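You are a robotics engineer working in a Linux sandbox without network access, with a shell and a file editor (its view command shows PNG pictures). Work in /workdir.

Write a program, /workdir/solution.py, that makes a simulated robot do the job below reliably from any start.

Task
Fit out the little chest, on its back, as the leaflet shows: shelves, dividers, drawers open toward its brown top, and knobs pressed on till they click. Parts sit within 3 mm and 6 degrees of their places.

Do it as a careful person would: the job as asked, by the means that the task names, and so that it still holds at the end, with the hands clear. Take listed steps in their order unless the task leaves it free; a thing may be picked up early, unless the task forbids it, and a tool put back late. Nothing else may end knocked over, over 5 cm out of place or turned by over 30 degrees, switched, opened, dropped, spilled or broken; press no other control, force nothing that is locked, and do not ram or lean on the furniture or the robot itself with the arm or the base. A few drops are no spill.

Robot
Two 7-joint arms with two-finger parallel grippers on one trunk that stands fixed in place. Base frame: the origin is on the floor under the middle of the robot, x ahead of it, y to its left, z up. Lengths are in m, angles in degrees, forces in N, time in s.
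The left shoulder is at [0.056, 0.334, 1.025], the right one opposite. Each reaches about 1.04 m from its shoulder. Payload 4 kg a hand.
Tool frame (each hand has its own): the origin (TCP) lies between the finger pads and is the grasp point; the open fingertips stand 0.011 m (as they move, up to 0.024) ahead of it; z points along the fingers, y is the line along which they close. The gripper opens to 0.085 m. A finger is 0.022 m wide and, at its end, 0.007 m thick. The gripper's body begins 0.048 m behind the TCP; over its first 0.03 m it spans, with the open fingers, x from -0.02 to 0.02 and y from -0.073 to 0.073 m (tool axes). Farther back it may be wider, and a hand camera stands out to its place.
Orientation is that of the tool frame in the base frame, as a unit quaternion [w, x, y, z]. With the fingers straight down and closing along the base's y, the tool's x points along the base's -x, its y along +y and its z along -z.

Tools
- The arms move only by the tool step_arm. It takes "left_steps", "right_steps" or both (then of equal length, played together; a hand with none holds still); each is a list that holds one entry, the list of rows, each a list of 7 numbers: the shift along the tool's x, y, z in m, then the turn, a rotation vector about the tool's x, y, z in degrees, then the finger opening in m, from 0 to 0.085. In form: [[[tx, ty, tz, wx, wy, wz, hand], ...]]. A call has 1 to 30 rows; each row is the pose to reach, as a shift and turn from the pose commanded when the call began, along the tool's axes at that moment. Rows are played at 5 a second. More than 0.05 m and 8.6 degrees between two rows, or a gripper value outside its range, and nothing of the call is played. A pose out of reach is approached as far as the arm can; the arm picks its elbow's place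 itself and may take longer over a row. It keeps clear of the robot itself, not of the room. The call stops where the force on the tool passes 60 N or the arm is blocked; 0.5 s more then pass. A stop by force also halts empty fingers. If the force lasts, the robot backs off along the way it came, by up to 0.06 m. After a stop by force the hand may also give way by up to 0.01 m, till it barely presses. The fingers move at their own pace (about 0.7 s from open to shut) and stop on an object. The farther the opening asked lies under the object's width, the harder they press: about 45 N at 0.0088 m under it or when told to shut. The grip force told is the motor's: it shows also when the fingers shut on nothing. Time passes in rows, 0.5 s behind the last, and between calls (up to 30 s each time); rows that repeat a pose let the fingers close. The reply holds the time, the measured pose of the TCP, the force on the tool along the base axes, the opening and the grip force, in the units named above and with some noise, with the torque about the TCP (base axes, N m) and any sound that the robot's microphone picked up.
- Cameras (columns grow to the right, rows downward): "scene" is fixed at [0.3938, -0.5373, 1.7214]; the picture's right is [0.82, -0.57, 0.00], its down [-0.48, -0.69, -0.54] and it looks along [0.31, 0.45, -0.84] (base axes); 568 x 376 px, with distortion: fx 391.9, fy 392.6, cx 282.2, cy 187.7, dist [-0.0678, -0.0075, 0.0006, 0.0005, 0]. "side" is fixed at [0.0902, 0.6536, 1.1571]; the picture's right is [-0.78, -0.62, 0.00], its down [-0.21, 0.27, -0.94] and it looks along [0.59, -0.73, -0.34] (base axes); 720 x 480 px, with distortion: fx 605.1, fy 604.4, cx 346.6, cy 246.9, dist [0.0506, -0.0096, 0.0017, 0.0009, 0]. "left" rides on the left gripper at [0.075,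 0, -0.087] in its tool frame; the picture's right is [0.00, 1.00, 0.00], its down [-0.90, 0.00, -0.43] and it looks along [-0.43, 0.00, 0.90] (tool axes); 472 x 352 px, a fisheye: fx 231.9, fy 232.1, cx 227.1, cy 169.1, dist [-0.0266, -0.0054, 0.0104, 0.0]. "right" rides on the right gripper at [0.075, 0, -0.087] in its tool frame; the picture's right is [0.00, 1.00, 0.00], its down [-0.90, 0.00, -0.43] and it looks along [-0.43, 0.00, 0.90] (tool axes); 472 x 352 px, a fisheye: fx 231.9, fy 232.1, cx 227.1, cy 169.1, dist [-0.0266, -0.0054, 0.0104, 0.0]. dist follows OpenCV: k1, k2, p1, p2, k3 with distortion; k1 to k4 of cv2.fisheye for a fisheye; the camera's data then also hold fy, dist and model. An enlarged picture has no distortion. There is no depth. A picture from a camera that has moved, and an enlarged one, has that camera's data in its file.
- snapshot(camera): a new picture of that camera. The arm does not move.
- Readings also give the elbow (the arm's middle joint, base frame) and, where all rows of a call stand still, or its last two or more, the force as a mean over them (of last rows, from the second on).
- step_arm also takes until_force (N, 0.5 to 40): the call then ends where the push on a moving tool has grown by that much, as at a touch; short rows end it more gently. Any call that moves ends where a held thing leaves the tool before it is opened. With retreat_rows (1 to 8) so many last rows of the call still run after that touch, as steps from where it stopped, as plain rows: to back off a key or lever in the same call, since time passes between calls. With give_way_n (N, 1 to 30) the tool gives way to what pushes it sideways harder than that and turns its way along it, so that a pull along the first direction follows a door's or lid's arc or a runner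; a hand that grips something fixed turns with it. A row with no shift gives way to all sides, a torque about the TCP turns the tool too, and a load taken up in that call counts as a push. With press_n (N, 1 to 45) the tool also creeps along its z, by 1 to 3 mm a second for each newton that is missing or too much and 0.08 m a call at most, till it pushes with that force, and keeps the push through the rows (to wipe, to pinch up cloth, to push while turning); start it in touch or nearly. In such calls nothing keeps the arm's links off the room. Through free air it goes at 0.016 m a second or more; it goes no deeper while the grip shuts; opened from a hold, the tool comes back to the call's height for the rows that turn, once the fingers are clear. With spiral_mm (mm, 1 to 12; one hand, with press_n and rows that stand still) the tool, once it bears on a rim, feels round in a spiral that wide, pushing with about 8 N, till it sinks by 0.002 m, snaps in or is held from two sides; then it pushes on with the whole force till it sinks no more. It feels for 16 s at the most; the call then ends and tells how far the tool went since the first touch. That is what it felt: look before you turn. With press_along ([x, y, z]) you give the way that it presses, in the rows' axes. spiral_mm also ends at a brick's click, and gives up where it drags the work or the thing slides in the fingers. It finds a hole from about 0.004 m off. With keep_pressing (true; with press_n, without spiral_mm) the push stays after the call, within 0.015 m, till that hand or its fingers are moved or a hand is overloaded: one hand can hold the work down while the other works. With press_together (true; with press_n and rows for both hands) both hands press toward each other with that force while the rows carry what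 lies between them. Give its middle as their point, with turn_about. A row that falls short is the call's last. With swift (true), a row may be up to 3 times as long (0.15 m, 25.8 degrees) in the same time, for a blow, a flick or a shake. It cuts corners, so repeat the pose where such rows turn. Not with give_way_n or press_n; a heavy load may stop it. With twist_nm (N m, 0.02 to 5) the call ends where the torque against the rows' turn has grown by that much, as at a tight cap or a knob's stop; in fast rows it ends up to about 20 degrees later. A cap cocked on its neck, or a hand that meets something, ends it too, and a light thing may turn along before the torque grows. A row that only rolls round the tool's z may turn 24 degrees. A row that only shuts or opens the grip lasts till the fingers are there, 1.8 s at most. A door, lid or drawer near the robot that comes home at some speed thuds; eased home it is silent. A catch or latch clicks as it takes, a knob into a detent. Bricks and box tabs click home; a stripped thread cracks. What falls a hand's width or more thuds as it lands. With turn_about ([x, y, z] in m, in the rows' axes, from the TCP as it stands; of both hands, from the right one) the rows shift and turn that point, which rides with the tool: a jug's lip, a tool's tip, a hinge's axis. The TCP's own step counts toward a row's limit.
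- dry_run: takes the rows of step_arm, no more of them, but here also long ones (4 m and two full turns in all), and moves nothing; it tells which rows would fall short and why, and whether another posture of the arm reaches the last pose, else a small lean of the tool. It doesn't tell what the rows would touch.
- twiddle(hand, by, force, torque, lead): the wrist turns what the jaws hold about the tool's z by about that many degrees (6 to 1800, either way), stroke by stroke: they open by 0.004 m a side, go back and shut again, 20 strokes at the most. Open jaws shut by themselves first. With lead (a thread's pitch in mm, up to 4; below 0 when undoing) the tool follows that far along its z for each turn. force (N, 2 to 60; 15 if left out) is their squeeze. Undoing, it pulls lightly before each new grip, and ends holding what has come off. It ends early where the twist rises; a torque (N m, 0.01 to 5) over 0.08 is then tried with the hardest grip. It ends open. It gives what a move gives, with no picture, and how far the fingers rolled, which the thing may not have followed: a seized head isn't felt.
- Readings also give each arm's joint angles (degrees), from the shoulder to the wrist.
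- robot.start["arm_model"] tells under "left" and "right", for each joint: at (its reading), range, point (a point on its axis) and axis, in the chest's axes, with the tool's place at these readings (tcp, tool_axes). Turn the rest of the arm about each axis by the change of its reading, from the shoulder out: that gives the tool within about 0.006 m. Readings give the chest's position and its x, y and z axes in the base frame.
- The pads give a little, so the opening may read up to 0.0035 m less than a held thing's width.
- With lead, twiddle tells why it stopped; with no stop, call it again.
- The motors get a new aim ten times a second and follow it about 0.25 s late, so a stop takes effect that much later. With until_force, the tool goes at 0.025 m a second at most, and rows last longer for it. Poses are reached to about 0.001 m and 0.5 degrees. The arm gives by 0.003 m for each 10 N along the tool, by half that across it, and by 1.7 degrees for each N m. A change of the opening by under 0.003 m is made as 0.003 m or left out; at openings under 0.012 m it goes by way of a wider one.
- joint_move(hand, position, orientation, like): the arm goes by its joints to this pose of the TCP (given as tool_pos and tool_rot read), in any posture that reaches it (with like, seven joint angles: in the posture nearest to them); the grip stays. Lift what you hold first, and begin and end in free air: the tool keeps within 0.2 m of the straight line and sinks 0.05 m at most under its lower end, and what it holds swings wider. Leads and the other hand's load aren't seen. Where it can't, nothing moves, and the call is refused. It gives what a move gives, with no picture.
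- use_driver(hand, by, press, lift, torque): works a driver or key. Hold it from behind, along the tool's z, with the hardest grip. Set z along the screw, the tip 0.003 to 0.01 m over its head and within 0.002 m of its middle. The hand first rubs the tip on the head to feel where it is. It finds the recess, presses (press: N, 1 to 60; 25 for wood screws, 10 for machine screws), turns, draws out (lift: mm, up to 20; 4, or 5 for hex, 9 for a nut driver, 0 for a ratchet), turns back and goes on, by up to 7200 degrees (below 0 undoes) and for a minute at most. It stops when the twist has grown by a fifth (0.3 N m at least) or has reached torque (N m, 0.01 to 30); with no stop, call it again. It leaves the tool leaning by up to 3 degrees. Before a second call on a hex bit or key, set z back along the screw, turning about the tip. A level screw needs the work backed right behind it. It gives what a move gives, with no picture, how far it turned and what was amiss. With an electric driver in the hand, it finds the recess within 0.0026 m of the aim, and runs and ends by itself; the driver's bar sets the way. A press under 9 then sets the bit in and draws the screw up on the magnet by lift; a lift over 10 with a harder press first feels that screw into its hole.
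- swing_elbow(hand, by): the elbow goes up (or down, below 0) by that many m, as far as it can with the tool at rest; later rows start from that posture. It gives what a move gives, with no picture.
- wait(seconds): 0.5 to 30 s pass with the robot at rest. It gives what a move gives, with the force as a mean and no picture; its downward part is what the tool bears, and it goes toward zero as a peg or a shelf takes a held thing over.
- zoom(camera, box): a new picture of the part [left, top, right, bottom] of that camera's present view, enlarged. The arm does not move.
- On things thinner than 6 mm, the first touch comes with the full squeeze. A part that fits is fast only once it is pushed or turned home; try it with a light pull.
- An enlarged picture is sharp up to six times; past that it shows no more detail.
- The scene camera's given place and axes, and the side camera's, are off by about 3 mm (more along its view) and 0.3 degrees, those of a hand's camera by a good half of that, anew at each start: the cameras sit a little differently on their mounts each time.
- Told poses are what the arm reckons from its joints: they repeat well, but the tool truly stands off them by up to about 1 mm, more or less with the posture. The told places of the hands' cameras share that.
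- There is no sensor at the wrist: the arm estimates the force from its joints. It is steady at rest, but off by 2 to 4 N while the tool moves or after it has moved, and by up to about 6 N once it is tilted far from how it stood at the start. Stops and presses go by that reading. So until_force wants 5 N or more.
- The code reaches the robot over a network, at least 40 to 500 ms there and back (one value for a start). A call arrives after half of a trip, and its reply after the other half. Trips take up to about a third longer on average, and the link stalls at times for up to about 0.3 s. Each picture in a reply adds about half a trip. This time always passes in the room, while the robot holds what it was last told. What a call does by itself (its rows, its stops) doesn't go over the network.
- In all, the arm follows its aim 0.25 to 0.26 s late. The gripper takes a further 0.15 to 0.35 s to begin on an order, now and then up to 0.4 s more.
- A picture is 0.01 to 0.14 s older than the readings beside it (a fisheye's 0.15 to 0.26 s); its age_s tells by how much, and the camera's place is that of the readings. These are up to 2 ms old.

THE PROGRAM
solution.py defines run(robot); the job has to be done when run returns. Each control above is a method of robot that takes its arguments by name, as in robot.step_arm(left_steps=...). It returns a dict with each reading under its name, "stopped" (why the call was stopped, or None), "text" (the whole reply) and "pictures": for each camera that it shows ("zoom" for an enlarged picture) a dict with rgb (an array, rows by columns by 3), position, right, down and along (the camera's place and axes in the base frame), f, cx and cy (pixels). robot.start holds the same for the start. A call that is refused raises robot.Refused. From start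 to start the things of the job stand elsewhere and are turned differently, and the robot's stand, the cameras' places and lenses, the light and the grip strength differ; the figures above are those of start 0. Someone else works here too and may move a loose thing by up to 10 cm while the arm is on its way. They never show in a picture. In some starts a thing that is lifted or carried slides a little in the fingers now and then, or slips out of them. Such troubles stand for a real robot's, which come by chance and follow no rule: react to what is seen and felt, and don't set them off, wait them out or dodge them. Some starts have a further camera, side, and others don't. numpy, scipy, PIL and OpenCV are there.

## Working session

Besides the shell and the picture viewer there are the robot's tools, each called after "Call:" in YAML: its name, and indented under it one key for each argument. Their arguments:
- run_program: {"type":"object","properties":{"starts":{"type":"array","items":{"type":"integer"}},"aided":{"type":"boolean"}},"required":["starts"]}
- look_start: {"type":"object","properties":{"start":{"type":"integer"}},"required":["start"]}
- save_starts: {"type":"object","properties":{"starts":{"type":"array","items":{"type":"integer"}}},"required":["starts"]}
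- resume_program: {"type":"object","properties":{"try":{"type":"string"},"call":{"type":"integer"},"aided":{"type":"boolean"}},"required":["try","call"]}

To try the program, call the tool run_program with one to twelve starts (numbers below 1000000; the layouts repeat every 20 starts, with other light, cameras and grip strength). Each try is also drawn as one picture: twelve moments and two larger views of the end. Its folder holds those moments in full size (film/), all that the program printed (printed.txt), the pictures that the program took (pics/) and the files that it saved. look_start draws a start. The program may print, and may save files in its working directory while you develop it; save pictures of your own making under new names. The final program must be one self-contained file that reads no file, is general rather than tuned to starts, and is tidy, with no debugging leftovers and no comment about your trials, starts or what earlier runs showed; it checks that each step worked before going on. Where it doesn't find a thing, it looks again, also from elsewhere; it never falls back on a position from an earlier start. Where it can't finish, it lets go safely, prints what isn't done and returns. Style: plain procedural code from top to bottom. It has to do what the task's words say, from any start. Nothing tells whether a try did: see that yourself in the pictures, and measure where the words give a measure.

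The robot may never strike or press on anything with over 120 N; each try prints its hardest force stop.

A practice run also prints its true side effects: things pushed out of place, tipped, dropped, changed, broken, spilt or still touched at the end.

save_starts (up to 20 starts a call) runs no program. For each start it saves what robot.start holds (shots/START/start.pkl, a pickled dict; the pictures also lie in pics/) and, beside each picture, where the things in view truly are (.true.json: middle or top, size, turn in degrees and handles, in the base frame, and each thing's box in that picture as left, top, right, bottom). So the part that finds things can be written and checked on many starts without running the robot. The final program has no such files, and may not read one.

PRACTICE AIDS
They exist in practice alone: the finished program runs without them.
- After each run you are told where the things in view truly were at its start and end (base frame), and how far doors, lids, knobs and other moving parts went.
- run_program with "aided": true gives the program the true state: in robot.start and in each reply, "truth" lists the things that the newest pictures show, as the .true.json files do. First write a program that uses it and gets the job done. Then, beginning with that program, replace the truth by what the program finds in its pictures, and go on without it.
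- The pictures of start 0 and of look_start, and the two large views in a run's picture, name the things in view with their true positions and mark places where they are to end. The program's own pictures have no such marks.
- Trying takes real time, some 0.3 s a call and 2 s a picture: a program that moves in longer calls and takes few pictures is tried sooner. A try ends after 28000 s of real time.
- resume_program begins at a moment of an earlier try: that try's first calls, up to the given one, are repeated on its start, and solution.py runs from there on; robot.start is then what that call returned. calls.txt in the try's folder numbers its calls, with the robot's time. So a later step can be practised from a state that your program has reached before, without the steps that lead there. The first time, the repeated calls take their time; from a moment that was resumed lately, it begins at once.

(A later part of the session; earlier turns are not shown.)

Call:
run_program:
  starts: [26,33,36,21,22,23,24,25,27,28,29,32]

```text
start 26: the program ran to its end; ended at 526 s after 325 calls; force stops 0; side effects: none; picture: runs/008_start26/film.png
truly, at the start (base frame, m): chest shelf middle [0.665, 0.245, 0.794], turned -90.0 degrees; chest shelf middle [0.715, 0.245, 0.794], turned -90.0 degrees; chest divider middle [0.59, 0.235, 0.797], turned -90.0 degrees; chest divider middle [0.59, 0.19, 0.797], turned -90.0 degrees; chest divider middle [0.59, 0.145, 0.797], turned -90.0 degrees; red little drawer middle [0.582, -0.285, 0.803], turned -32.0 degrees; yellow little drawer middle [0.642, 0.384, 0.803], turned 31.0 degrees; blue little drawer middle [0.615, -0.17, 0.803], turned 0.0 degrees; green little drawer middle [0.705, -0.37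, 0.803], turned -67.0 degrees; pink little drawer middle [0.52, -0.185, 0.803], turned -90.0 degrees; purple little drawer middle [0.735, -0.193, 0.803], turned -100.0 degrees; drawer knob middle [0.443, -0.293, 0.778], turned -106.0 degrees; drawer knob middle [0.665, -0.293, 0.778], turned -63.0 degrees; drawer knob middle [0.489, 0.249, 0.778], turned 112.0 degrees; drawer knob middle [0.584, 0.399, 0.778], turned -48.0 degrees; drawer knob middle [0.561, 0.293, 0.778], turned -96.0 degrees
truly, at the end (base frame, m): chest shelf middle [0.556, 0.0, 0.806], turned -90.0 degrees; chest shelf middle [0.604, -0.001, 0.806], turned -90.0 degrees; chest divider middle [0.629, -0.028, 0.803], turned -90.0 degrees; chest divider middle [0.58, 0.0, 0.803], turned -90.0 degrees; chest divider middle [0.63, 0.028, 0.803], turned -90.0 degrees; red little drawer middle [0.629, 0.056, 0.815], turned -90.0 degrees; yellow little drawer middle [0.63, 0.0, 0.815], turned -90.0 degrees; blue little drawer middle [0.629, -0.056, 0.815], turned -91.0 degrees; green little drawer middle [0.58, 0.042, 0.815], turned -90.0 degrees; pink little drawer middle [0.52, -0.185, 0.803], turned -90.0 degrees; purple little drawer middle [0.735, -0.193, 0.803], turned -100.0 degrees; drawer knob middle [0.443, -0.293, 0.778], turned -106.0 degrees; drawer knob middle [0.665, -0.293, 0.778], turned -63.0 degrees; drawer knob middle [0.489, 0.249, 0.778], turned 112.0 degrees; drawer knob middle [0.584, 0.399, 0.778], turned -48.0 degrees; drawer knob middle [0.561, 0.293, 0.778], turned -96.0 degrees
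Not done: pink, purple, knob, knob, knob, knob, knob, knob

start 33: the program ran to its end; ended at 658 s after 392 calls; force stops 0; side effects: none; picture: runs/008_start33/film.png
truly, at the start (base frame, m): chest shelf middle [0.665, 0.145, 0.794], turned -90.0 degrees; chest shelf middle [0.715, 0.145, 0.794], turned -90.0 degrees; chest divider middle [0.59, 0.135, 0.797], turned -90.0 degrees; chest divider middle [0.59, 0.09, 0.797], turned -90.0 degrees; chest divider middle [0.59, 0.045, 0.797], turned -90.0 degrees; red little drawer middle [0.474, -0.507, 0.803], turned 104.0 degrees; yellow little drawer middle [0.551, 0.195, 0.803], turned -96.0 degrees; blue little drawer middle [0.615, -0.27, 0.803], turned 0.0 degrees; green little drawer middle [0.632, -0.439, 0.803], turned -112.0 degrees; pink little drawer middle [0.52, -0.285, 0.803], turned -90.0 degrees; purple little drawer middle [0.79, -0.279, 0.8], turned -172.0 degrees; drawer knob middle [0.478, -0.435, 0.778], turned -134.0 degrees; drawer knob middle [0.54, -0.492, 0.778], turned 28.0 degrees; drawer knob middle [0.485, 0.032, 0.778], turned -81.0 degrees; drawer knob middle [0.543, 0.272, 0.778], turned -32.0 degrees; drawer knob middle [0.497, 0.281, 0.778], turned -91.0 degrees
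truly, at the end (base frame, m): chest shelf middle [0.556, -0.1, 0.806], turned -90.0 degrees; chest shelf middle [0.605, -0.1, 0.806], turned -90.0 degrees; chest divider middle [0.629, -0.128, 0.803], turned -90.0 degrees; chest divider middle [0.629, -0.072, 0.803], turned -90.0 degrees; chest divider middle [0.58, -0.1, 0.803], turned -90.0 degrees; red little drawer middle [0.63, -0.044, 0.815], turned -90.0 degrees; yellow little drawer middle [0.63, -0.099, 0.815], turned -90.0 degrees; blue little drawer middle [0.629, -0.156, 0.815], turned -90.0 degrees; green little drawer middle [0.581, -0.058, 0.815], turned -90.0 degrees; pink little drawer middle [0.581, -0.142, 0.815], turned -90.0 degrees; purple little drawer middle [0.531, -0.1, 0.815], turned -90.0 degrees; drawer knob middle [0.581, -0.058, 0.851], turned -105.0 degrees; drawer knob middle [0.629, -0.156, 0.851], turned 47.0 degrees; drawer knob middle [0.531, -0.1, 0.851], turned -78.0 degrees; drawer knob middle [0.63, -0.099, 0.851], turned 17.0 degrees; drawer knob middle [0.581, -0.142, 0.851], turned -38.0 degrees
The chest is fitted out.

start 36: the program ran to its end; ended at 663 s after 427 calls; force stops 0; side effects: none; picture: runs/008_start36/film.png
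truly, at the start (base frame, m): chest shelf middle [0.665, 0.145, 0.794], turned -90.0 degrees; chest shelf middle [0.715, 0.145, 0.794], turned -90.0 degrees; chest divider middle [0.59, 0.135, 0.797], turned -90.0 degrees; chest divider middle [0.59, 0.09, 0.797], turned -90.0 degrees; chest divider middle [0.59, 0.045, 0.797], turned -90.0 degrees; red little drawer middle [0.57, -0.585, 0.781], turned -14.0 degrees; yellow little drawer middle [0.496, 0.243, 0.803], turned -48.0 degrees; blue little drawer middle [0.615, -0.27, 0.803], turned 0.0 degrees; green little drawer middle [0.446, -0.498, 0.803], turned -28.0 degrees; pink little drawer middle [0.52, -0.285, 0.803], turned -90.0 degrees; purple little drawer middle [0.752, -0.353, 0.803], turned -118.0 degrees; drawer knob middle [0.661, -0.51, 0.778], turned 67.0 degrees; drawer knob middle [0.652, -0.383, 0.778], turned 11.0 degrees; drawer knob middle [0.423, 0.178, 0.778], turned -77.0 degrees; drawer knob middle [0.617, 0.211, 0.778], turned -133.0 degrees; drawer knob middle [0.438, 0.125, 0.778], turned 118.0 degrees
truly, at the end (base frame, m): chest shelf middle [0.556, -0.1, 0.806], turned -90.0 degrees; chest shelf middle [0.605, -0.1, 0.806], turned -90.0 degrees; chest divider middle [0.63, -0.128, 0.803], turned -90.0 degrees; chest divider middle [0.63, -0.072, 0.803], turned -90.0 degrees; chest divider middle [0.581, -0.1, 0.803], turned -90.0 degrees; red little drawer middle [0.629, -0.044, 0.815], turned -91.0 degrees; yellow little drawer middle [0.63, -0.099, 0.815], turned -90.0 degrees; blue little drawer middle [0.629, -0.157, 0.815], turned -90.0 degrees; green little drawer middle [0.581, -0.059, 0.815], turned -90.0 degrees; pink little drawer middle [0.581, -0.142, 0.815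], turned -90.0 degrees; purple little drawer middle [0.532, -0.1, 0.815], turned -90.0 degrees; drawer knob middle [0.581, -0.059, 0.851], turned 100.0 degrees; drawer knob middle [0.629, -0.157, 0.851], turned 27.0 degrees; drawer knob middle [0.581, -0.142, 0.851], turned -7.0 degrees; drawer knob middle [0.629, -0.044, 0.851], turned -147.0 degrees; drawer knob middle [0.532, -0.1, 0.851], turned 102.0 degrees
The chest is fitted out.

start 21: the program ran to its end; ended at 785 s after 420 calls; force stops 0; side effects: none; picture: runs/008_start21/film.png
truly, at the start (base frame, m): chest shelf middle [0.765, 0.195, 0.794], turned -90.0 degrees; chest shelf middle [0.815, 0.195, 0.794], turned -90.0 degrees; chest divider middle [0.69, 0.185, 0.797], turned -90.0 degrees; chest divider middle [0.69, 0.14, 0.797], turned -90.0 degrees; chest divider middle [0.69, 0.095, 0.797], turned -90.0 degrees; red little drawer middle [0.745, -0.329, 0.803], turned -78.0 degrees; yellow little drawer middle [0.656, 0.346, 0.803], turned 35.0 degrees; blue little drawer middle [0.715, -0.22, 0.803], turned 0.0 degrees; green little drawer middle [0.686, -0.423, 0.803], turned -145.0 degrees; pink little drawer middle [0.62, -0.235, 0.803], turned -90.0 degrees; purple little drawer middle [0.873, -0.268, 0.801], turned 50.0 degrees; drawer knob middle [0.768, -0.424, 0.778], turned 163.0 degrees; drawer knob middle [0.595, -0.366, 0.778], turned -155.0 degrees; drawer knob middle [0.731, 0.343, 0.778], turned -173.0 degrees; drawer knob middle [0.55, 0.196, 0.778], turned -23.0 degrees; drawer knob middle [0.675, 0.228, 0.778], turned -94.0 degrees
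truly, at the end (base frame, m): chest shelf middle [0.656, -0.051, 0.806], turned -90.0 degrees; chest shelf middle [0.705, -0.05, 0.806], turned -90.0 degrees; chest divider middle [0.73, -0.078, 0.803], turned -90.0 degrees; chest divider middle [0.73, -0.022, 0.803], turned -90.0 degrees; chest divider middle [0.68, -0.05, 0.803], turned -90.0 degrees; red little drawer middle [0.73, 0.006, 0.815], turned -90.0 degrees; yellow little drawer middle [0.73, -0.051, 0.815], turned -90.0 degrees; blue little drawer middle [0.73, -0.106, 0.815], turned -90.0 degrees; green little drawer middle [0.681, -0.008, 0.815], turned -90.0 degrees; pink little drawer middle [0.681, -0.091, 0.815], turned -90.0 degrees; purple little drawer middle [0.632, -0.05, 0.815], turned -90.0 degrees; drawer knob middle [0.73, -0.106, 0.851], turned -146.0 degrees; drawer knob middle [0.632, -0.05, 0.851], turned -139.0 degrees; drawer knob middle [0.73, -0.051, 0.851], turned -176.0 degrees; drawer knob middle [0.73, 0.006, 0.851], turned -103.0 degrees; drawer knob middle [0.681, -0.091, 0.851], turned -76.0 degrees
The chest is fitted out.

start 22: the program ran to its end; ended at 674 s after 371 calls; force stops 0; side effects: none; picture: runs/008_start22/film.png
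truly, at the start (base frame, m): chest shelf middle [0.715, 0.295, 0.794], turned -90.0 degrees; chest shelf middle [0.765, 0.295, 0.794], turned -90.0 degrees; chest divider middle [0.64, 0.285, 0.797], turned -90.0 degrees; chest divider middle [0.64, 0.24, 0.797], turned -90.0 degrees; chest divider middle [0.64, 0.195, 0.797], turned -90.0 degrees; red little drawer middle [0.665, -0.21, 0.803], turned 90.0 degrees; yellow little drawer middle [0.59, 0.393, 0.803], turned -49.0 degrees; blue little drawer middle [0.665, -0.12, 0.803], turned 0.0 degrees; green little drawer middle [0.645, -0.316, 0.803], turned 140.0 degrees; pink little drawer middle [0.509, -0.209, 0.803], turned -129.0 degrees; purple little drawer middle [0.828, -0.199, 0.799], turned -82.0 degrees; drawer knob middle [0.731, -0.308, 0.778], turned -12.0 degrees; drawer knob middle [0.598, -0.215, 0.778], turned -56.0 degrees; drawer knob middle [0.486, 0.282, 0.778], turned -146.0 degrees; drawer knob middle [0.501, 0.23, 0.778], turned -19.0 degrees; drawer knob middle [0.48, 0.324, 0.778], turned -44.0 degrees
truly, at the end (base frame, m): chest shelf middle [0.606, 0.05, 0.806], turned -90.0 degrees; chest shelf middle [0.655, 0.05, 0.806], turned -90.0 degrees; chest divider middle [0.679, 0.022, 0.803], turned -90.0 degrees; chest divider middle [0.68, 0.078, 0.803], turned -90.0 degrees; chest divider middle [0.631, 0.05, 0.803], turned -90.0 degrees; red little drawer middle [0.679, 0.107, 0.815], turned -90.0 degrees; yellow little drawer middle [0.679, 0.051, 0.815], turned -90.0 degrees; blue little drawer middle [0.68, -0.005, 0.815], turned -90.0 degrees; green little drawer middle [0.631, 0.093, 0.815], turned -90.0 degrees; pink little drawer middle [0.631, 0.009, 0.815],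 turned -90.0 degrees; purple little drawer middle [0.828, -0.199, 0.799], turned -83.0 degrees; drawer knob middle [0.731, -0.308, 0.778], turned -12.0 degrees; drawer knob middle [0.598, -0.215, 0.778], turned -56.0 degrees; drawer knob middle [0.486, 0.282, 0.778], turned -146.0 degrees; drawer knob middle [0.501, 0.23, 0.778], turned -19.0 degrees; drawer knob middle [0.48, 0.324, 0.778], turned -44.0 degrees
Not done: pink, purple, knob, knob, knob, knob, knob, knob

start 23: the program ran to its end; ended at 671 s after 398 calls; force stops 0; side effects: none; picture: runs/008_start23/film.png
truly, at the start (base frame, m): chest shelf middle [0.665, 0.195, 0.794], turned -90.0 degrees; chest shelf middle [0.715, 0.195, 0.794], turned -90.0 degrees; chest divider middle [0.59, 0.185, 0.797], turned -90.0 degrees; chest divider middle [0.59, 0.14, 0.797], turned -90.0 degrees; chest divider middle [0.59, 0.095, 0.797], turned -90.0 degrees; red little drawer middle [0.463, -0.432, 0.803], turned 100.0 degrees; yellow little drawer middle [0.441, 0.179, 0.803], turned -84.0 degrees; blue little drawer middle [0.615, -0.22, 0.803], turned 0.0 degrees; green little drawer middle [0.646, -0.465, 0.803], turned 12.0 degrees; pink little drawer middle [0.52, -0.235, 0.803], turned -90.0 degrees; purple little drawer middle [0.72, -0.306, 0.803], turned -116.0 degrees; drawer knob middle [0.553, -0.329, 0.778], turned -15.0 degrees; drawer knob middle [0.466, -0.331, 0.778], turned -113.0 degrees; drawer knob middle [0.463, 0.105, 0.778], turned 3.0 degrees; drawer knob middle [0.629, 0.248, 0.778], turned 64.0 degrees; drawer knob middle [0.622, 0.291, 0.778], turned -13.0 degrees
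truly, at the end (base frame, m): chest shelf middle [0.556, -0.05, 0.806], turned -90.0 degrees; chest shelf middle [0.604, -0.05, 0.806], turned -90.0 degrees; chest divider middle [0.63, -0.077, 0.803], turned -90.0 degrees; chest divider middle [0.629, -0.021, 0.803], turned -90.0 degrees; chest divider middle [0.58, -0.049, 0.803], turned -90.0 degrees; red little drawer middle [0.63, 0.007, 0.815], turned -90.0 degrees; yellow little drawer middle [0.63, -0.049, 0.815], turned -90.0 degrees; blue little drawer middle [0.63, -0.105, 0.815], turned -90.0 degrees; green little drawer middle [0.58, -0.007, 0.815], turned -90.0 degrees; pink little drawer middle [0.58, -0.092, 0.815], turned -90.0 degrees; purple little drawer middle [0.531, -0.049, 0.815], turned -90.0 degrees; drawer knob middle [0.531, -0.049, 0.851], turned -3.0 degrees; drawer knob middle [0.58, -0.007, 0.851], turned -101.0 degrees; drawer knob middle [0.63, -0.105, 0.851], turned -6.0 degrees; drawer knob middle [0.58, -0.092, 0.851], turned 11.0 degrees; drawer knob middle [0.63, -0.049, 0.851], turned -29.0 degrees
The chest is fitted out.

start 24: the program ran to its end; ended at 216 s after 138 calls; force stops 0; side effects: none; picture: runs/008_start24/film.png
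truly, at the start (base frame, m): chest shelf middle [0.765, 0.245, 0.794], turned -90.0 degrees; chest shelf middle [0.815, 0.245, 0.794], turned -90.0 degrees; chest divider middle [0.69, 0.235, 0.797], turned -90.0 degrees; chest divider middle [0.69, 0.19, 0.797], turned -90.0 degrees; chest divider middle [0.69, 0.145, 0.797], turned -90.0 degrees; red little drawer middle [0.711, -0.462, 0.794], turned -103.0 degrees; yellow little drawer middle [0.748, 0.373, 0.803], turned -148.0 degrees; blue little drawer middle [0.715, -0.17, 0.803], turned 0.0 degrees; green little drawer middle [0.793, -0.292, 0.803], turned -46.0 degrees; pink little drawer middle [0.62, -0.185, 0.803], turned -90.0 degrees; purple little drawer middle [0.866, -0.146, 0.802], turned 180.0 degrees; drawer knob middle [0.75, -0.377, 0.778], turned -30.0 degrees; drawer knob middle [0.619, -0.391, 0.778], turned 151.0 degrees; drawer knob middle [0.682, 0.373, 0.778], turned -165.0 degrees; drawer knob middle [0.63, 0.296, 0.778], turned -167.0 degrees; drawer knob middle [0.529, 0.272, 0.778], turned 12.0 degrees
truly, at the end (base frame, m): chest shelf middle [0.765, 0.245, 0.794], turned -90.0 degrees; chest shelf middle [0.815, 0.245, 0.794], turned -90.0 degrees; chest divider middle [0.69, 0.235, 0.797], turned -90.0 degrees; chest divider middle [0.69, 0.19, 0.797], turned -90.0 degrees; chest divider middle [0.69, 0.145, 0.797], turned -90.0 degrees; red little drawer middle [0.711, -0.462, 0.794], turned -103.0 degrees; yellow little drawer middle [0.748, 0.373, 0.803], turned -148.0 degrees; blue little drawer middle [0.715, -0.17, 0.803], turned 0.0 degrees; green little drawer middle [0.793, -0.292, 0.803], turned -46.0 degrees; pink little drawer middle [0.62, -0.185, 0.803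], turned -90.0 degrees; purple little drawer middle [0.866, -0.146, 0.802], turned 180.0 degrees; drawer knob middle [0.75, -0.377, 0.778], turned -30.0 degrees; drawer knob middle [0.619, -0.391, 0.778], turned 151.0 degrees; drawer knob middle [0.682, 0.373, 0.778], turned -165.0 degrees; drawer knob middle [0.63, 0.296, 0.778], turned -167.0 degrees; drawer knob middle [0.529, 0.272, 0.778], turned 12.0 degrees
Not done: shelf, shelf, divider, divider, divider, red, yellow, blue, green, pink, purple, knob, knob, knob, knob, knob, knob

start 25: the program ran to its end; ended at 338 s after 215 calls; force stops 0; side effects: none; picture: runs/008_start25/film.png
truly, at the start (base frame, m): chest shelf middle [0.715, 0.295, 0.794], turned -90.0 degrees; chest shelf middle [0.765, 0.295, 0.794], turned -90.0 degrees; chest divider middle [0.64, 0.285, 0.797], turned -90.0 degrees; chest divider middle [0.64, 0.24, 0.797], turned -90.0 degrees; chest divider middle [0.64, 0.195, 0.797], turned -90.0 degrees; red little drawer middle [0.695, -0.212, 0.803], turned 12.0 degrees; yellow little drawer middle [0.521, 0.446, 0.803], turned -173.0 degrees; blue little drawer middle [0.489, -0.335, 0.803], turned 0.0 degrees; green little drawer middle [0.586, -0.438, 0.781], turned 5.0 degrees; pink little drawer middle [0.57, -0.135, 0.803], turned -90.0 degrees; purple little drawer middle [0.762, 0.049, 0.803], turned -89.0 degrees; drawer knob middle [0.517, -0.258, 0.778], turned 48.0 degrees; drawer knob middle [0.666, -0.326, 0.778], turned 177.0 degrees; drawer knob middle [0.726, 0.177, 0.778], turned 69.0 degrees; drawer knob middle [0.648, 0.321, 0.778], turned -140.0 degrees; drawer knob middle [0.59, 0.192, 0.778], turned 60.0 degrees
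truly, at the end (base frame, m): chest shelf middle [0.52, 0.249, 0.794], turned -60.0 degrees; chest shelf middle [0.765, 0.295, 0.794], turned -90.0 degrees; chest divider middle [0.64, 0.285, 0.797], turned -90.0 degrees; chest divider middle [0.64, 0.24, 0.797], turned -90.0 degrees; chest divider middle [0.64, 0.195, 0.797], turned -90.0 degrees; red little drawer middle [0.695, -0.212, 0.803], turned 12.0 degrees; yellow little drawer middle [0.521, 0.446, 0.803], turned -173.0 degrees; blue little drawer middle [0.489, -0.335, 0.803], turned 0.0 degrees; green little drawer middle [0.586, -0.438, 0.781], turned 5.0 degrees; pink little drawer middle [0.57, -0.135, 0.803], turned -90.0 degrees; purple little drawer middle [0.762, 0.049, 0.803], turned -89.0 degrees; drawer knob middle [0.517, -0.258, 0.778], turned 48.0 degrees; drawer knob middle [0.666, -0.326, 0.778], turned 177.0 degrees; drawer knob middle [0.726, 0.177, 0.778], turned 69.0 degrees; drawer knob middle [0.648, 0.321, 0.778], turned -140.0 degrees; drawer knob middle [0.59, 0.192, 0.778], turned 60.0 degrees
Not done: shelf, shelf, divider, divider, divider, red, yellow, blue, green, pink, purple, knob, knob, knob, knob, knob, knob

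start 27: the program ran to its end; ended at 862 s after 477 calls; force stops 0; side effects: none; picture: runs/008_start27/film.png
truly, at the start (base frame, m): chest shelf middle [0.765, 0.345, 0.794], turned -90.0 degrees; chest shelf middle [0.815, 0.345, 0.794], turned -90.0 degrees; chest divider middle [0.69, 0.335, 0.797], turned -90.0 degrees; chest divider middle [0.69, 0.29, 0.797], turned -90.0 degrees; chest divider middle [0.69, 0.245, 0.797], turned -90.0 degrees; red little drawer middle [0.541, -0.209, 0.803], turned 32.0 degrees; yellow little drawer middle [0.615, 0.469, 0.803], turned 91.0 degrees; blue little drawer middle [0.715, -0.07, 0.803], turned 0.0 degrees; green little drawer middle [0.697, -0.328, 0.802], turned -49.0 degrees; pink little drawer middle [0.62, -0.085, 0.803], turned -90.0 degrees; purple little drawer middle [0.915, -0.055, 0.799], turned -175.0 degrees; drawer knob middle [0.602, -0.205, 0.778], turned 147.0 degrees; drawer knob middle [0.616, -0.311, 0.778], turned 124.0 degrees; drawer knob middle [0.809, 0.226, 0.778], turned -32.0 degrees; drawer knob middle [0.56, 0.46, 0.778], turned 28.0 degrees; drawer knob middle [0.576, 0.335, 0.778], turned 8.0 degrees
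truly, at the end (base frame, m): chest shelf middle [0.656, 0.1, 0.806], turned 90.0 degrees; chest shelf middle [0.705, 0.099, 0.806], turned 90.0 degrees; chest divider middle [0.73, 0.072, 0.803], turned -90.0 degrees; chest divider middle [0.729, 0.128, 0.803], turned -90.0 degrees; chest divider middle [0.681, 0.1, 0.803], turned -90.0 degrees; red little drawer middle [0.729, 0.156, 0.815], turned -90.0 degrees; yellow little drawer middle [0.73, 0.101, 0.815], turned -90.0 degrees; blue little drawer middle [0.729, 0.044, 0.815], turned -89.0 degrees; green little drawer middle [0.68, 0.143, 0.815], turned -90.0 degrees; pink little drawer middle [0.681, 0.059, 0.815], turned -90.0 degrees; purple little drawer middle [0.938, -0.141, 0.794], turned -146.0 degrees; drawer knob middle [0.602, -0.205, 0.778], turned 147.0 degrees; drawer knob middle [0.616, -0.311, 0.778], turned 124.0 degrees; drawer knob middle [0.809, 0.226, 0.778], turned -32.0 degrees; drawer knob middle [0.56, 0.46, 0.778], turned 28.0 degrees; drawer knob middle [0.576, 0.335, 0.778], turned 8.0 degrees
Not done: purple, knob, knob, knob, knob, knob, knob

start 28: the program ran to its end; ended at 651 s after 416 calls; force stops 0; side effects: none; picture: runs/008_start28/film.png
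truly, at the start (base frame, m): chest shelf middle [0.715, 0.345, 0.794], turned -90.0 degrees; chest shelf middle [0.765, 0.345, 0.794], turned -90.0 degrees; chest divider middle [0.64, 0.335, 0.797], turned -90.0 degrees; chest divider middle [0.64, 0.29, 0.797], turned -90.0 degrees; chest divider middle [0.64, 0.245, 0.797], turned -90.0 degrees; red little drawer middle [0.691, -0.242, 0.803], turned 118.0 degrees; yellow little drawer middle [0.641, 0.465, 0.803], turned -94.0 degrees; blue little drawer middle [0.665, -0.07, 0.803], turned 0.0 degrees; green little drawer middle [0.604, -0.356, 0.794], turned 8.0 degrees; pink little drawer middle [0.57, -0.085, 0.803], turned -90.0 degrees; purple little drawer middle [0.826, -0.141, 0.801], turned 169.0 degrees; drawer knob middle [0.575, -0.277, 0.778], turned -150.0 degrees; drawer knob middle [0.611, -0.191, 0.778], turned -3.0 degrees; drawer knob middle [0.601, 0.374, 0.778], turned 17.0 degrees; drawer knob middle [0.505, 0.3, 0.778], turned 55.0 degrees; drawer knob middle [0.592, 0.266, 0.778], turned -65.0 degrees
truly, at the end (base frame, m): chest shelf middle [0.605, 0.1, 0.806], turned 90.0 degrees; chest shelf middle [0.654, 0.099, 0.806], turned 90.0 degrees; chest divider middle [0.679, 0.072, 0.803], turned -90.0 degrees; chest divider middle [0.63, 0.1, 0.803], turned -90.0 degrees; chest divider middle [0.68, 0.128, 0.803], turned -90.0 degrees; red little drawer middle [0.679, 0.156, 0.815], turned -90.0 degrees; yellow little drawer middle [0.679, 0.101, 0.815], turned -90.0 degrees; blue little drawer middle [0.68, 0.044, 0.815], turned -90.0 degrees; green little drawer middle [0.63, 0.142, 0.815], turned -90.0 degrees; pink little drawer middle [0.63, 0.059, 0.815], turned -90.0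 degrees; purple little drawer middle [0.581, 0.1, 0.815], turned -90.0 degrees; drawer knob middle [0.63, 0.059, 0.851], turned -61.0 degrees; drawer knob middle [0.581, 0.1, 0.851], turned 39.0 degrees; drawer knob middle [0.679, 0.101, 0.851], turned 46.0 degrees; drawer knob middle [0.679, 0.156, 0.851], turned 24.0 degrees; drawer knob middle [0.68, 0.044, 0.851], turned -16.0 degrees
The chest is fitted out.

start 29: the program ran to its end; ended at 666 s after 397 calls; force stops 0; side effects: none; picture: runs/008_start29/film.png
truly, at the start (base frame, m): chest shelf middle [0.765, 0.195, 0.794], turned -90.0 degrees; chest shelf middle [0.815, 0.195, 0.794], turned -90.0 degrees; chest divider middle [0.69, 0.185, 0.797], turned -90.0 degrees; chest divider middle [0.69, 0.14, 0.797], turned -90.0 degrees; chest divider middle [0.69, 0.095, 0.797], turned -90.0 degrees; red little drawer middle [0.566, -0.452, 0.803], turned 58.0 degrees; yellow little drawer middle [0.544, 0.178, 0.803], turned -170.0 degrees; blue little drawer middle [0.715, -0.22, 0.803], turned 0.0 degrees; green little drawer middle [0.555, -0.342, 0.803], turned 79.0 degrees; pink little drawer middle [0.62, -0.235, 0.803], turned -90.0 degrees; purple little drawer middle [0.862, -0.318, 0.802], turned 139.0 degrees; drawer knob middle [0.729, -0.356, 0.778], turned 37.0 degrees; drawer knob middle [0.669, -0.382, 0.778], turned -64.0 degrees; drawer knob middle [0.729, 0.307, 0.778], turned 81.0 degrees; drawer knob middle [0.65, 0.337, 0.778], turned -123.0 degrees; drawer knob middle [0.711, 0.247, 0.778], turned 77.0 degrees
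truly, at the end (base frame, m): chest shelf middle [0.655, -0.05, 0.806], turned -90.0 degrees; chest shelf middle [0.704, -0.051, 0.806], turned -90.0 degrees; chest divider middle [0.729, -0.078, 0.803], turned -90.0 degrees; chest divider middle [0.729, -0.022, 0.803], turned -90.0 degrees; chest divider middle [0.68, -0.05, 0.803], turned -90.0 degrees; red little drawer middle [0.729, 0.006, 0.815], turned -90.0 degrees; yellow little drawer middle [0.729, -0.05, 0.815], turned -90.0 degrees; blue little drawer middle [0.729, -0.106, 0.815], turned -90.0 degrees; green little drawer middle [0.68, -0.008, 0.815], turned -90.0 degrees; pink little drawer middle [0.68, -0.092, 0.815], turned -90.0 degrees; purple little drawer middle [0.631, -0.05, 0.815], turned -90.0 degrees; drawer knob middle [0.68, -0.092, 0.851], turned 80.0 degrees; drawer knob middle [0.631, -0.05, 0.851], turned -48.0 degrees; drawer knob middle [0.729, -0.106, 0.851], turned 96.0 degrees; drawer knob middle [0.729, -0.05, 0.851], turned -89.0 degrees; drawer knob middle [0.729, 0.006, 0.851], turned 32.0 degrees
The chest is fitted out.

start 32: the program ran to its end; ended at 925 s after 520 calls; force stops 0; side effects: none; picture: runs/008_start32/film.png
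truly, at the start (base frame, m): chest shelf middle [0.715, 0.245, 0.794], turned -90.0 degrees; chest shelf middle [0.765, 0.245, 0.794], turned -90.0 degrees; chest divider middle [0.64, 0.235, 0.797], turned -90.0 degrees; chest divider middle [0.64, 0.19, 0.797], turned -90.0 degrees; chest divider middle [0.64, 0.145, 0.797], turned -90.0 degrees; red little drawer middle [0.495, -0.264, 0.803], turned -155.0 degrees; yellow little drawer middle [0.593, 0.389, 0.803], turned 37.0 degrees; blue little drawer middle [0.483, -0.349, 0.803], turned -49.0 degrees; green little drawer middle [0.582, -0.392, 0.803], turned 44.0 degrees; pink little drawer middle [0.57, -0.185, 0.803], turned -90.0 degrees; purple little drawer middle [0.779, -0.197, 0.803], turned -64.0 degrees; drawer knob middle [0.699, -0.431, 0.769], turned 8.0 degrees; drawer knob middle [0.767, -0.339, 0.778], turned -176.0 degrees; drawer knob middle [0.486, 0.218, 0.778], turned -161.0 degrees; drawer knob middle [0.49, 0.363, 0.778], turned -40.0 degrees; drawer knob middle [0.591, 0.335, 0.778], turned 87.0 degrees
truly, at the end (base frame, m): chest shelf middle [0.606, 0.0, 0.806], turned -90.0 degrees; chest shelf middle [0.655, 0.0, 0.806], turned -90.0 degrees; chest divider middle [0.68, -0.028, 0.803], turned -90.0 degrees; chest divider middle [0.679, 0.028, 0.803], turned -90.0 degrees; chest divider middle [0.63, -0.001, 0.803], turned -90.0 degrees; red little drawer middle [0.679, 0.056, 0.815], turned -90.0 degrees; yellow little drawer middle [0.68, 0.0, 0.815], turned -90.0 degrees; blue little drawer middle [0.679, -0.056, 0.815], turned -90.0 degrees; green little drawer middle [0.63, 0.042, 0.815], turned -90.0 degrees; pink little drawer middle [0.631, -0.043, 0.815],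 turned -90.0 degrees; purple little drawer middle [0.581, 0.0, 0.815], turned -90.0 degrees; drawer knob middle [0.536, -0.2, 0.778], turned 18.0 degrees; drawer knob middle [0.679, -0.056, 0.851], turned -131.0 degrees; drawer knob middle [0.653, 0.02, 0.851], turned -169.0 degrees; drawer knob middle [0.631, -0.043, 0.851], turned -130.0 degrees; drawer knob middle [0.63, 0.042, 0.851], turned 70.0 degrees
solution.py:1646: UserWarning: Gimbal lock detected. Setting third angle to zero since it is not possible to uniquely determine all angles.
  log_job(part, job)  #DBG
Not done: knob, knob
```

```bash
cd /workdir && cat src/c_find.py src/d_plan.py
```

```text
# ---------------------------------------------------------------- finding the chest and the parts

# The ways in which parts may rest.
STANCES = {"drawer": [np.eye(3), about(X, 90), about(X, -90), about(Y, 90), about(Y, -90)],
           "knob": [np.eye(3), about(Y, 90), about(Y, 180)],
           "board": [np.eye(3), about(X, 4.5), about(X, -4.5)]}


def spot_chest(view):
    """The chest's pose in a picture, or None."""
    points = grid(np.arange(0.35, 0.95, 0.006), np.arange(-0.5, 0.5, 0.006), [NOMINAL_RIM])
    pattern = grid((-0.045, 0, 0.045), (-0.045, 0, 0.045), [0])
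    points = points[sum(coloured(points + shift, [view], "white") for shift in pattern) > 5]
    poses = frame(points[:, None], about(Z, np.arange(0, 360, 5))).reshape(-1, 4, 4)
    best, spread = (2.2, None), (0.005, 0.005, 0.005, 0.3, 0.3, 2.5)
    for pose in sift(S.chest_looks, poses, [view], 5, 0.004):
        pose, backing = fit(S.chest_looks, home_in(S.chest_looks, pose, [view], spread), [view], spread)
        merit = backing + likeness(S.chest_looks, pose[None], [view], 0.001)[0]
        if backing > 0.45 and merit > best[0]:
            best = merit, pose
    return best[1]


def calibrate(views):
    """Fit the chest, how the cameras sit on their mounts and how the arms differ, to pictures of the chest."""
    sightings = []
    for view in views:
        spread = (0.003, 0.003, 0.003, 0.4, 0.4, 0.5)
        pose, backing = fit(S.chest_looks, home_in(S.chest_looks, S.chest, [view], spread), [view], spread)
        if backing > 0.45:
            sightings.append((view, inverse(camera(view)) @ pose))
    if len(sightings) < len(views):
        return False

    def unpack(steps):
        return S.chest @ nudge(steps[:6]), dict(zip(HANDS, nudge(steps[6:18].reshape(2, 6)))), dict(zip(HANDS, (steps[18:], -steps[18:])))

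    def misfit(steps):
        chest, mounts, arms = unpack(steps)
        seen = [difference(chest, shifted(view.told, arms[view.hand]) @ mounts[view.hand] @ pose) for view, pose in sightings]
        return np.r_[np.ravel(np.divide(seen, [0.0003] * 3 + [0.1] * 3)), difference(level(chest), chest) / 0.03,
                     steps[6:18] / np.tile([0.0015] * 3 + [0.2] * 3, 2), steps[18:] / 0.0006]

    S.chest, S.mount_error, S.arm_error = unpack(least_squares(misfit, np.zeros(21), x_scale="jac").x)
    S.bench = frame(S.chest[:3, 3], about(Z, 90 * np.round(np.degrees(np.arctan2(S.chest[1, 0], S.chest[0, 0])) / 90)))
    return True


def new_part(name):
    widths = {colour: width for colour, width, _ in DRAWERS}
    half = np.array({"shelf": SHELF, "divider": DIVIDER, "knob": KNOB}.get(name) or (widths[name], DRAWER_DEPTH, DRAWER_HEIGHT)) / 2
    kind = "drawer" if name in widths else "knob" if name == "knob" else "board"
    looks = drawer_shape(half, name) if kind == "drawer" else knob_shape() if kind == "knob" else board_shape(half, sunk=RACK)
    return SimpleNamespace(name=name, kind=kind, half=half, looks=looks, pose=None, placed=False, handled=False, clicked=False, tries=0)


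def ground(points):
    """The height of the mat or the table under the points."""
    local = carry(inverse(S.bench), points)[:, :2]
    return S.bench[2, 3] + np.where(((local > MAT[0]) & (local < MAT[1])).all(1), MAT_Z, TABLE_Z)


def vacant(part, poses):
    """Whether the part could lie at the poses without reaching into other things."""
    core = grid(np.linspace(-0.8, 0.8, 9), (-0.5, 0.5), (-0.5, 0.6)) * part.half
    return gap(carry(poses, core), chest_boxes(S.chest) + room_boxes() + loose_boxes(part), 0.002) > 0.0005


def guesses(part, views, R, near=None):
    """Poses at which the part could rest on the bench, turned by R and any yaw, as far as its colour tells."""
    spacing = 0.004 if part.kind == "drawer" else 0.003
    spots = carry(S.bench, grid(*[np.arange(a, b, spacing) for a, b in zip(*BENCH)], [0]))
    if near:
        spots = spots[np.linalg.norm(spots[:, :2] - near[0][:2], axis=1) < near[1]]
    height = np.abs(R[2]) @ part.half
    spots[:, 2] = ground(spots) + 2 * height
    colour = {"knob": "white", "drawer": part.name}.get(part.kind) or ("lit" if R[2, 2] > 0.9 else "wood")
    spots = spots[coloured(spots, views, colour) >= (1 if part.kind == "drawer" else min(2, len(views)))]
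    spots = spots[gap(spots[:, None] - height * Z, obstacles(part), 0.002) > 0]
    if part.kind == "knob":
        return frame(spots[:, None] - height * Z, about(Z, np.arange(0, 360, 30 if abs(R[2, 2]) < 0.5 else 360)) @ R).reshape(-1, 4, 4)
    step = np.degrees(0.004 / np.linalg.norm(part.half[:2]))
    turns = about(Z, np.arange(0, 360 if part.kind == "drawer" else 180, step)) @ R
    ends = [spots[:, None] + turns @ X * (1, 1, 0) * share * part.half[0] for share in (-0.7, -0.35, 0.35, 0.7)]
    likely = sum(coloured(end, views, colour) > 0 for end in ends) >= 3
    mark = (part.half[2] - PLATE / 2 if part.kind == "drawer" else part.half[2] * R[2, 2]) * Z
    return frame(spots[:, None] - height * Z - turns @ mark * (1, 1, 0), turns)[likely]


def leeway(part, pose):
    """How far a part that rests somewhere may differ from a guess, along its own axes."""
    turning = np.degrees(0.003 / np.linalg.norm(part.half[:2]))
    leaning = {"drawer": (7, 7, 7), "knob": (4, 4, 4), "board": (2, 1, 1)}[part.kind]
    up = np.abs(pose[2, :3])
    return np.r_[np.full(3, 0.003 if part.kind == "drawer" else 0.002), up * turning + (1 - up) * leaning]


def settle(part, pose, views):
    """Improve a guess at a part's pose, and tell its edges' support and its likeness."""
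    spread = leeway(part, pose)
    pose = home_in(part.looks, pose, views, spread)
    pose, backing = fit(part.looks, pose, views, 1.5 * spread, chest_boxes(S.chest) + loose_boxes(part))
    return pose, backing, likeness(part.looks, pose[None], views, 0.001)[0]


def search(part, views, stances, near=None):
    """The likeliest resting pose of a part in the pictures, or None."""
    blur = 0.003 if part.kind == "drawer" else 0.002
    poses = [pose for R in stances
             for pose in sift(part.looks, guesses(part, views, R, near), views, 3, blur, lambda T: vacant(part, T))]
    if not poses:
        return None
    rough = likeness(part.looks, np.array(poses), views, blur)
    best = 0, None
    for k in np.argsort(-rough)[:6]:
        pose, backing, alike = settle(part, poses[k], views)
        log_candidate(part, pose, backing, alike)  #DBG
        if vacant(part, pose) and backing > 0.5 and alike > 0.3 and backing + 0.4 * alike > best[0]:
            best = backing + 0.4 * alike, pose
    return best[1]


def hollowness(part, view):
    """Above 0 where a picture shows the drawer open toward its +y, below 0 for its -y, 0 where it doesn't tell."""
    w, d, h = part.half
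    eye = camera(view)[:3, 3]
    facing = dot(unit(eye - part.pose[:3, 3]), part.pose[:3, 1])
    side, heights, widths = np.sign(facing), np.linspace(0.012 - h, h - PLATE - 0.006, 12), np.linspace(0.012 - w, w - 0.012, 16)
    rim, inside = (carry(part.pose, np.r_[grid((inset - w, w - inset), [side * d], heights), grid(widths, [side * d], [inset - h])])
                   for inset in (WALL / 2, WALL + 0.003))
    seen = ~hidden(eye, rim, hand_boxes(view) + obstacles(part), 0.001)
    light = []
    for points in (rim, inside):
        row, column, within = pixel_index(view, carry(inverse(camera(view)), points))
        light.append(np.log(shades(view)[row, column].mean(1) + 10))
        seen &= within
    if abs(facing) < 0.3 or seen.sum() < 20:
        return 0.0
    return side * (np.abs(light[0] - light[1])[seen].mean() - 0.19)


def squared(part, pose):
    """The pose of a knob with its y level, since any turn about its axis is the same; other poses as they are."""
    if part.kind != "knob":
        return pose
    z = pose[:3, 2]
    y = unit(np.cross(Z, z) if abs(z[2]) < 0.9 else np.cross(z, X))
    return frame(pose[:3, 3], np.c_[np.cross(y, z), y, z])


def corners(part, pose, margin=0.0):
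    return carry(pose, grid(*[(-1, 1)] * 3) * (part.half + margin))


def side_hands(point):
    return HANDS if point[1] > S.bench[1, 3] else HANDS[::-1]


def find_chest():
    """Find the chest, calibrate both hands' cameras on it, and return the pictures taken on the way."""
    for hand, spot in (("left", (0.63, 0.0)), ("right", (0.63, -0.1)), ("left", (0.7, 0.2)), ("right", (0.7, -0.3))):
        first = look([hand], np.r_[spot, NOMINAL_RIM - 0.03], 0.24, 0.4, Z - 0.3 * X)
        S.chest = first and spot_chest(first)
        if S.chest is not None:
            break
    else:
        return None
    S.bench = frame(S.chest[:3, 3])
    for slant in (0.0, 0.25):
        close, wide = [], [first]
        for hand, side in (("left", 1), ("right", -1)):
            for turn_, roll in enumerate((130, -20)):
                close.append(look([hand], S.chest[:3, 3] - 0.01 * Z, 0.13, 0.27, Z - slant * X, side * roll))
                wide.append(look_over(hand, turn_))
        if all(close) and calibrate(close):
            S.aim = {hand: tool(hand) for hand in HANDS}
            return [view for view in wide if view]
    return None


def look_over(hand, round_):
    """A picture of one side of the bench, from another direction in each round."""
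    spot, radius, distance = ((0.02, 0.27), 0.21, 0.34) if hand == "left" else ((0.05, -0.33), 0.26, 0.39)
    slant = [(-0.1, -0.35), (-0.25, 0.3), (0.15, 0.0), (-0.4, -0.1), (0.1, 0.35)][round_ % 5]
    return look([hand], carry(S.bench, np.array([(*spot, -0.05)]))[0], radius, distance,
                (slant[0], slant[1] * (1 if hand == "left" else -1), 1))


def take_stock(views, names):
    """Search the pictures for the parts with these names whose places aren't known."""
    for name in names:
        for part in S.parts:
            if part.name == name and part.pose is None:
                pose = search(part, views, STANCES[part.kind])
                if pose is None:
                    break
                part.pose = squared(part, pose)
                if part.kind == "board" and not part.handled:
                    foot = level(part.pose) @ frame(-part.half[2] * Z)
                    S.racks.append(box((-part.half[0] - 0.009, -0.017, 0), (part.half[0] + 0.009, 0.017, RACK), foot))


def inspect(part):
    """Take a close look at a loose part, to know its pose well and a drawer's open side; False if it isn't there."""
    spot, size = part.pose[:3, 3].copy(), np.linalg.norm(part.half)
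    for reach, side in ((0.025, (1, -1)), (0.13, (1, -1)), (0.025, (1,)), (0.025, (-1,))):
        known = part.pose is not None
        if not known and reach < 0.1:
            return False
        if known and reach > 0.1:
            continue
        if known and part.kind != "knob" and abs(part.pose[2, 1]) < 0.7:
            across, along = part.pose[:3, 1], part.pose[:3, 0] * (0.3 if part.kind == "board" else 0)
            toward = [Z + 0.7 * s * across + t * along for s in side for t in (-1, 1)]
        else:
            toward = about(Z, np.arange(0, 360, 30)) @ (Z + (0.65 if known else 0.3) * X)
        view = look(side_hands(spot)[:1], spot, size + reach, 0.16 + size + reach, toward) or look(HANDS, spot, size + reach, 0.2 + size, toward)
        pose = view and search(part, [view], STANCES[part.kind], (spot, reach + PLATE + part.half[2]))
        part.pose = None if pose is None else squared(part, pose)
        log_part("inspect", part)  #DBG
        if pose is None:
            continue
        spot = pose[:3, 3]
        hollow = hollowness(part, view) if part.kind == "drawer" else 1
        if hollow < 0:
            part.pose = part.pose @ frame(R=about(Z, 180))
        if abs(hollow) > 0.08 and reach < 0.1:
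            return True
    return False


# ---------------------------------------------------------------- choosing how to hold a part

TILTS = (-35, -25, -16, -8, 0, 8, 16, 25, 35, 45)
HOVER, SLACK = 0.02, 0.007


def tool_frame(tip, closing, back, width):
    """The tool's pose with its fingertips' middle at a point, closing along one direction and reaching in from another."""
    return frame(tip + back * fingertip(width), np.c_[np.cross(closing, -back), closing, -back])


def side_grasps(part):
    """Grasps across a board or a drawer, from each of its sides, with the fingers tilted more or less."""
    ways = []
    for closing, quarter, tilt in product((X, -X, Y, -Y), range(0, 360, 90), TILTS):
        width = 2 * np.abs(closing) @ part.half
        if width > 0.08:
            continue
        out, along, back = about(closing, quarter + np.array([0, 90, tilt])) @ Z
        deep, long = np.abs([out, along]) @ part.half
        thin = min(deep, long) if tilt == 45 else deep
        room = 2 * thin - min(0.007, thin) - 0.001 - 0.011 * abs(np.sin(np.radians(tilt)))
        bite = min(0.008, room / np.cos(np.radians(tilt)))
        shifts = [0, -0.4 * long, 0.4 * long] if long > 0.05 or part.name == "divider" else [0]
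        by_edges = part.kind == "board" and width > 0.01
        rolls = (0, -5, 5, -9, 9, -13, 13) if part.kind == "board" and quarter == 0 and not by_edges else (0,)
        for shift, roll in product([long - min(0.007, long)] if tilt == 45 else shifts, rolls):
            anchor = out * (deep - min(0.007, deep)) + along * shift
            pose = tool_frame(anchor - back * bite, closing, back, width)
            cost = (tilt / 30) ** 2 + (roll / 7) ** 2 + 0.8 * (shift != 0) + 2 * (width > 0.07) + 3 * (quarter != 0)
            ways.append((turned(pose, roll * X, anchor), pose, width, cost, by_edges))
    return ways


def peg_grasps(part):
    """Grasps on a drawer's peg, for one that stands too far off for any other."""
    ways = []
    for yaw, tilt in product(range(0, 360, 20), (-45, -35, -25, 25, 35, 45)):
        closing = about(Z, yaw) @ Y
        back = about(closing, tilt) @ Z
        tip = (part.half[2] + 0.0008) * Z + 0.0015 * unit(back * (1, 1, 0)) + 0.011 * unit(Z - back * back[2])
        pose = tool_frame(tip, closing, back, 2 * PEG_RADIUS)
        ways.append((pose, pose, 2 * PEG_RADIUS, 6.0, True))
    return ways


def knob_grasps():
    """Grasps across a knob's head, and by its ends for one that lies hemmed in."""
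    sides = [(Y, about(Y, quarter + tilt) @ Z, (tilt / 30) ** 2 + 1.5 * (quarter != 0)) for quarter, tilt in product(range(0, 360, 90), TILTS)]
    ways = []
    for closing, back, cost in sides + [(Z, X, 5.0), (-Z, X, 5.0)]:
        for bite, shift, extra in ((0.004, 0, 0), (0.004, 0.005, 2), (0.004, -0.005, 2), (-0.0015, 0, 3)):
            if bite > 0 or back[2] > 0.65:
                pose = tool_frame(np.cross(closing, back) * shift - back * bite, closing, back, 2 * HEAD_RADIUS)
                ways.append((pose, pose, 2 * HEAD_RADIUS, cost + extra, closing is not Y))
    return ways


@lru_cache(None)
def grasps(name):
    """Ways to hold a part, in its frame: the tool's pose as it grips and once the part is free, the width, a cost,
    and whether the grasp only serves to move the part about."""
    part = next(part for part in S.parts if part.name == name)
    ways = knob_grasps() if part.kind == "knob" else side_grasps(part) + (peg_grasps(part) if part.kind == "drawer" else [])
    gripping, carrying, width, cost, makeshift = map(np.array, zip(*ways))
    return SimpleNamespace(gripping=gripping, carrying=carrying, width=width, cost=cost, makeshift=makeshift)


def clearance(poses, openings, boxes, most=0.008):
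    """How far the hand stays from the boxes at each pose."""
    room = np.zeros(len(poses))
    for opening in np.unique(openings):
        for chunk in np.array_split(np.flatnonzero(openings == opening), 1 + len(poses) // 500):
            room[chunk] = gap(carry(poses[chunk], hand_points(opening)), boxes, most)
    return room


def open_for(width):
    return np.minimum(width + 2 * SLACK, FULL_OPEN)


def entry_height(part):
    """How far above its place a part first meets the chest or the peg."""
    return {"knob": PEG_HEIGHT, "divider": DIVIDER[2]}.get(part.name, DEPTH)


def taking_cost(hand, part, poses, tools, widths):
    """The cost of each grasp (columns) on the part at each of the poses (rows), for taking it up or setting it down."""
    tools, widths = poses[:, None] @ tools, np.broadcast_to(widths, (len(poses), len(widths)))
    cost = strain(hand, raised(tools, 0.012)) + np.where(np.abs(tools[..., 2, 1]) < 0.42, (tools[..., 2, 1] / 0.25) ** 2, np.inf)
    cost += 8 * np.maximum(side_of(hand) * (S.bench[1, 3] - tools[..., 1, 3]) - 0.1, 0)
    able = np.isfinite(cost)
    floor = clearance(tools[able], widths[able], ground_boxes())
    cost[able] += np.where(floor > 0.0002, 0, np.inf)
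    able = np.isfinite(cost)
    room = np.minimum(*(clearance(raised(tools[able], up), open_for(widths[able]), obstacles(part)) for up in (0, 0.025)))
    cost[able] += np.where(room > 0.001, ((0.008 - room) / 0.004) ** 2, np.inf)
    return cost


def spare_height(part, tools, widths):
    """How far above its place the fingers have to let the part go, to keep clear of its neighbours."""
    spare = np.full(len(tools), np.inf)
    for height in np.arange(0, {"divider": 0.0021, "knob": 0.0001}.get(part.name, 0.031), 0.002):
        left = np.flatnonzero(np.isinf(spare))
        spare[left[clearance(raised(tools[left], height), widths[left] + SLACK, obstacles(part)) > 0.0015]] = height
    return spare


def fitting_cost(hand, part, goals, ways):
    """The cost of each grasp (columns) for fitting the part at each of the goals (rows)."""
    tools = goals[:, None] @ ways.carrying
    cost = np.maximum(strain(hand, tools), strain(hand, raised(tools, entry_height(part) + HOVER)))
    eye = (tools @ S.mount[hand])[..., :3, 3] - raised(goals, part.half[2])[:, None, :3, 3]
    cost += (np.maximum(np.degrees(np.arccos(unit(eye)[..., 2])) - 45, 0) / 8) ** 2 + np.where(ways.makeshift, np.inf, 0)
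    cost += np.where(tools[..., 2, 2] < -0.8, 0, np.inf)
    able = np.isfinite(cost)
    cost[able] += spare_height(part, tools[able], np.broadcast_to(ways.width, cost.shape)[able]) / 0.015
    return cost


def alike_poses(part, pose):
    """The poses in which the part looks the same."""
    return pose @ frame(R=about(Z, np.arange(0, 360, {"knob": 15, "board": 180, "drawer": 360}[part.kind])))


def resting_places(part):
    """Poses in which the part could be set down on free spots of the mat."""
    spots = carry(S.bench, grid(np.arange(-0.11, 0.13, 0.02), np.arange(-0.38, 0.39, 0.02), [MAT_Z + 0.008]))
    room = gap(spots[:, None], obstacles(part), 0.1) - 0.1 * np.abs(spots[:, 0] - 0.55)
    places = []
    for side in (-1, 1):
        mine = side * (spots[:, 1] - S.bench[1, 3]) > 0
        for spot in distinct(frame(spots[mine]), room[mine], 3, 0.07):
            for R in STANCES[part.kind][:1 if part.kind == "board" else None]:
                middle = spot[:3, 3] + (np.abs(R[2]) @ part.half - 0.008) * Z
                places += list(frame(middle, about(Z, np.arange(0, 360, 30)) @ R))
    places = np.array(places)
    points = carry(places, skin([(np.eye(4), part.half)], 0.012))
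    on_mat = np.ptp(ground(points.reshape(-1, 3)).reshape(len(places), -1), axis=1) == 0
    return places[on_mat & (gap(points, obstacles(part)) > 0.012)]


def plan(part, seats):
    """The hand, the grasp and the target for a part's next move: a seat, or else a spot on the mat from which it goes better."""
    ways, sources = grasps(part.name), alike_poses(part, part.pose)
    goals = np.concatenate([alike_poses(part, seat.pose) for seat in seats])
    take = {hand: taking_cost(hand, part, sources, ways.gripping, ways.width) + ways.cost for hand in HANDS}
    targets, ending = goals, {hand: fitting_cost(hand, part, goals, ways) for hand in HANDS}
    if min((take[hand].min(0) + ending[hand]).min() for hand in HANDS) > 12:
        places = resting_places(part)
        there = {hand: taking_cost(hand, part, places, ways.carrying, ways.width) for hand in HANDS}
        onward = dict(ending)
        for _ in range(3):
            rest = np.min([(there[hand] + ways.cost + onward[hand].min(0)).min(1) for hand in HANDS], 0)
            onward = {hand: np.r_[ending[hand], there[hand] + rest[:, None] + 5] for hand in HANDS}
        targets, ending = np.r_[goals, places], onward
    totals = np.array([take[hand].min(0) + ending[hand] for hand in HANDS])
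    if not np.isfinite(totals.min()):
        return None
    h, target, way = np.unravel_index(totals.argmin(), totals.shape)
    return SimpleNamespace(hand=HANDS[h], source=sources[take[HANDS[h]][:, way].argmin()], gripping=ways.gripping[way],
                           carrying=ways.carrying[way], width=ways.width[way], target=targets[target], cost=totals.min(),
                           seat=seats[target // len(sources)] if target < len(goals) else None)


def leaflet():
    """The seats in the chest, in the order in which they are to be filled."""
    across = about(Z, -90)
    seats = [("shelf", frame((*place, -SHELF[2] / 2), across)) for place in SHELF_PLACES]
    seats += [("divider", frame((*place, -DIVIDER[2] / 2))) for place in DIVIDER_PLACES]
    drawers = [(colour, frame((*place, DRAWER_SEAT), across)) for colour, _, place in DRAWERS]
    seats += drawers + [("knob", raised(pose, KNOB_SEAT)) for _, pose in drawers]
    return [SimpleNamespace(name=name, pose=S.chest @ pose, part=None) for name, pose in seats]
```

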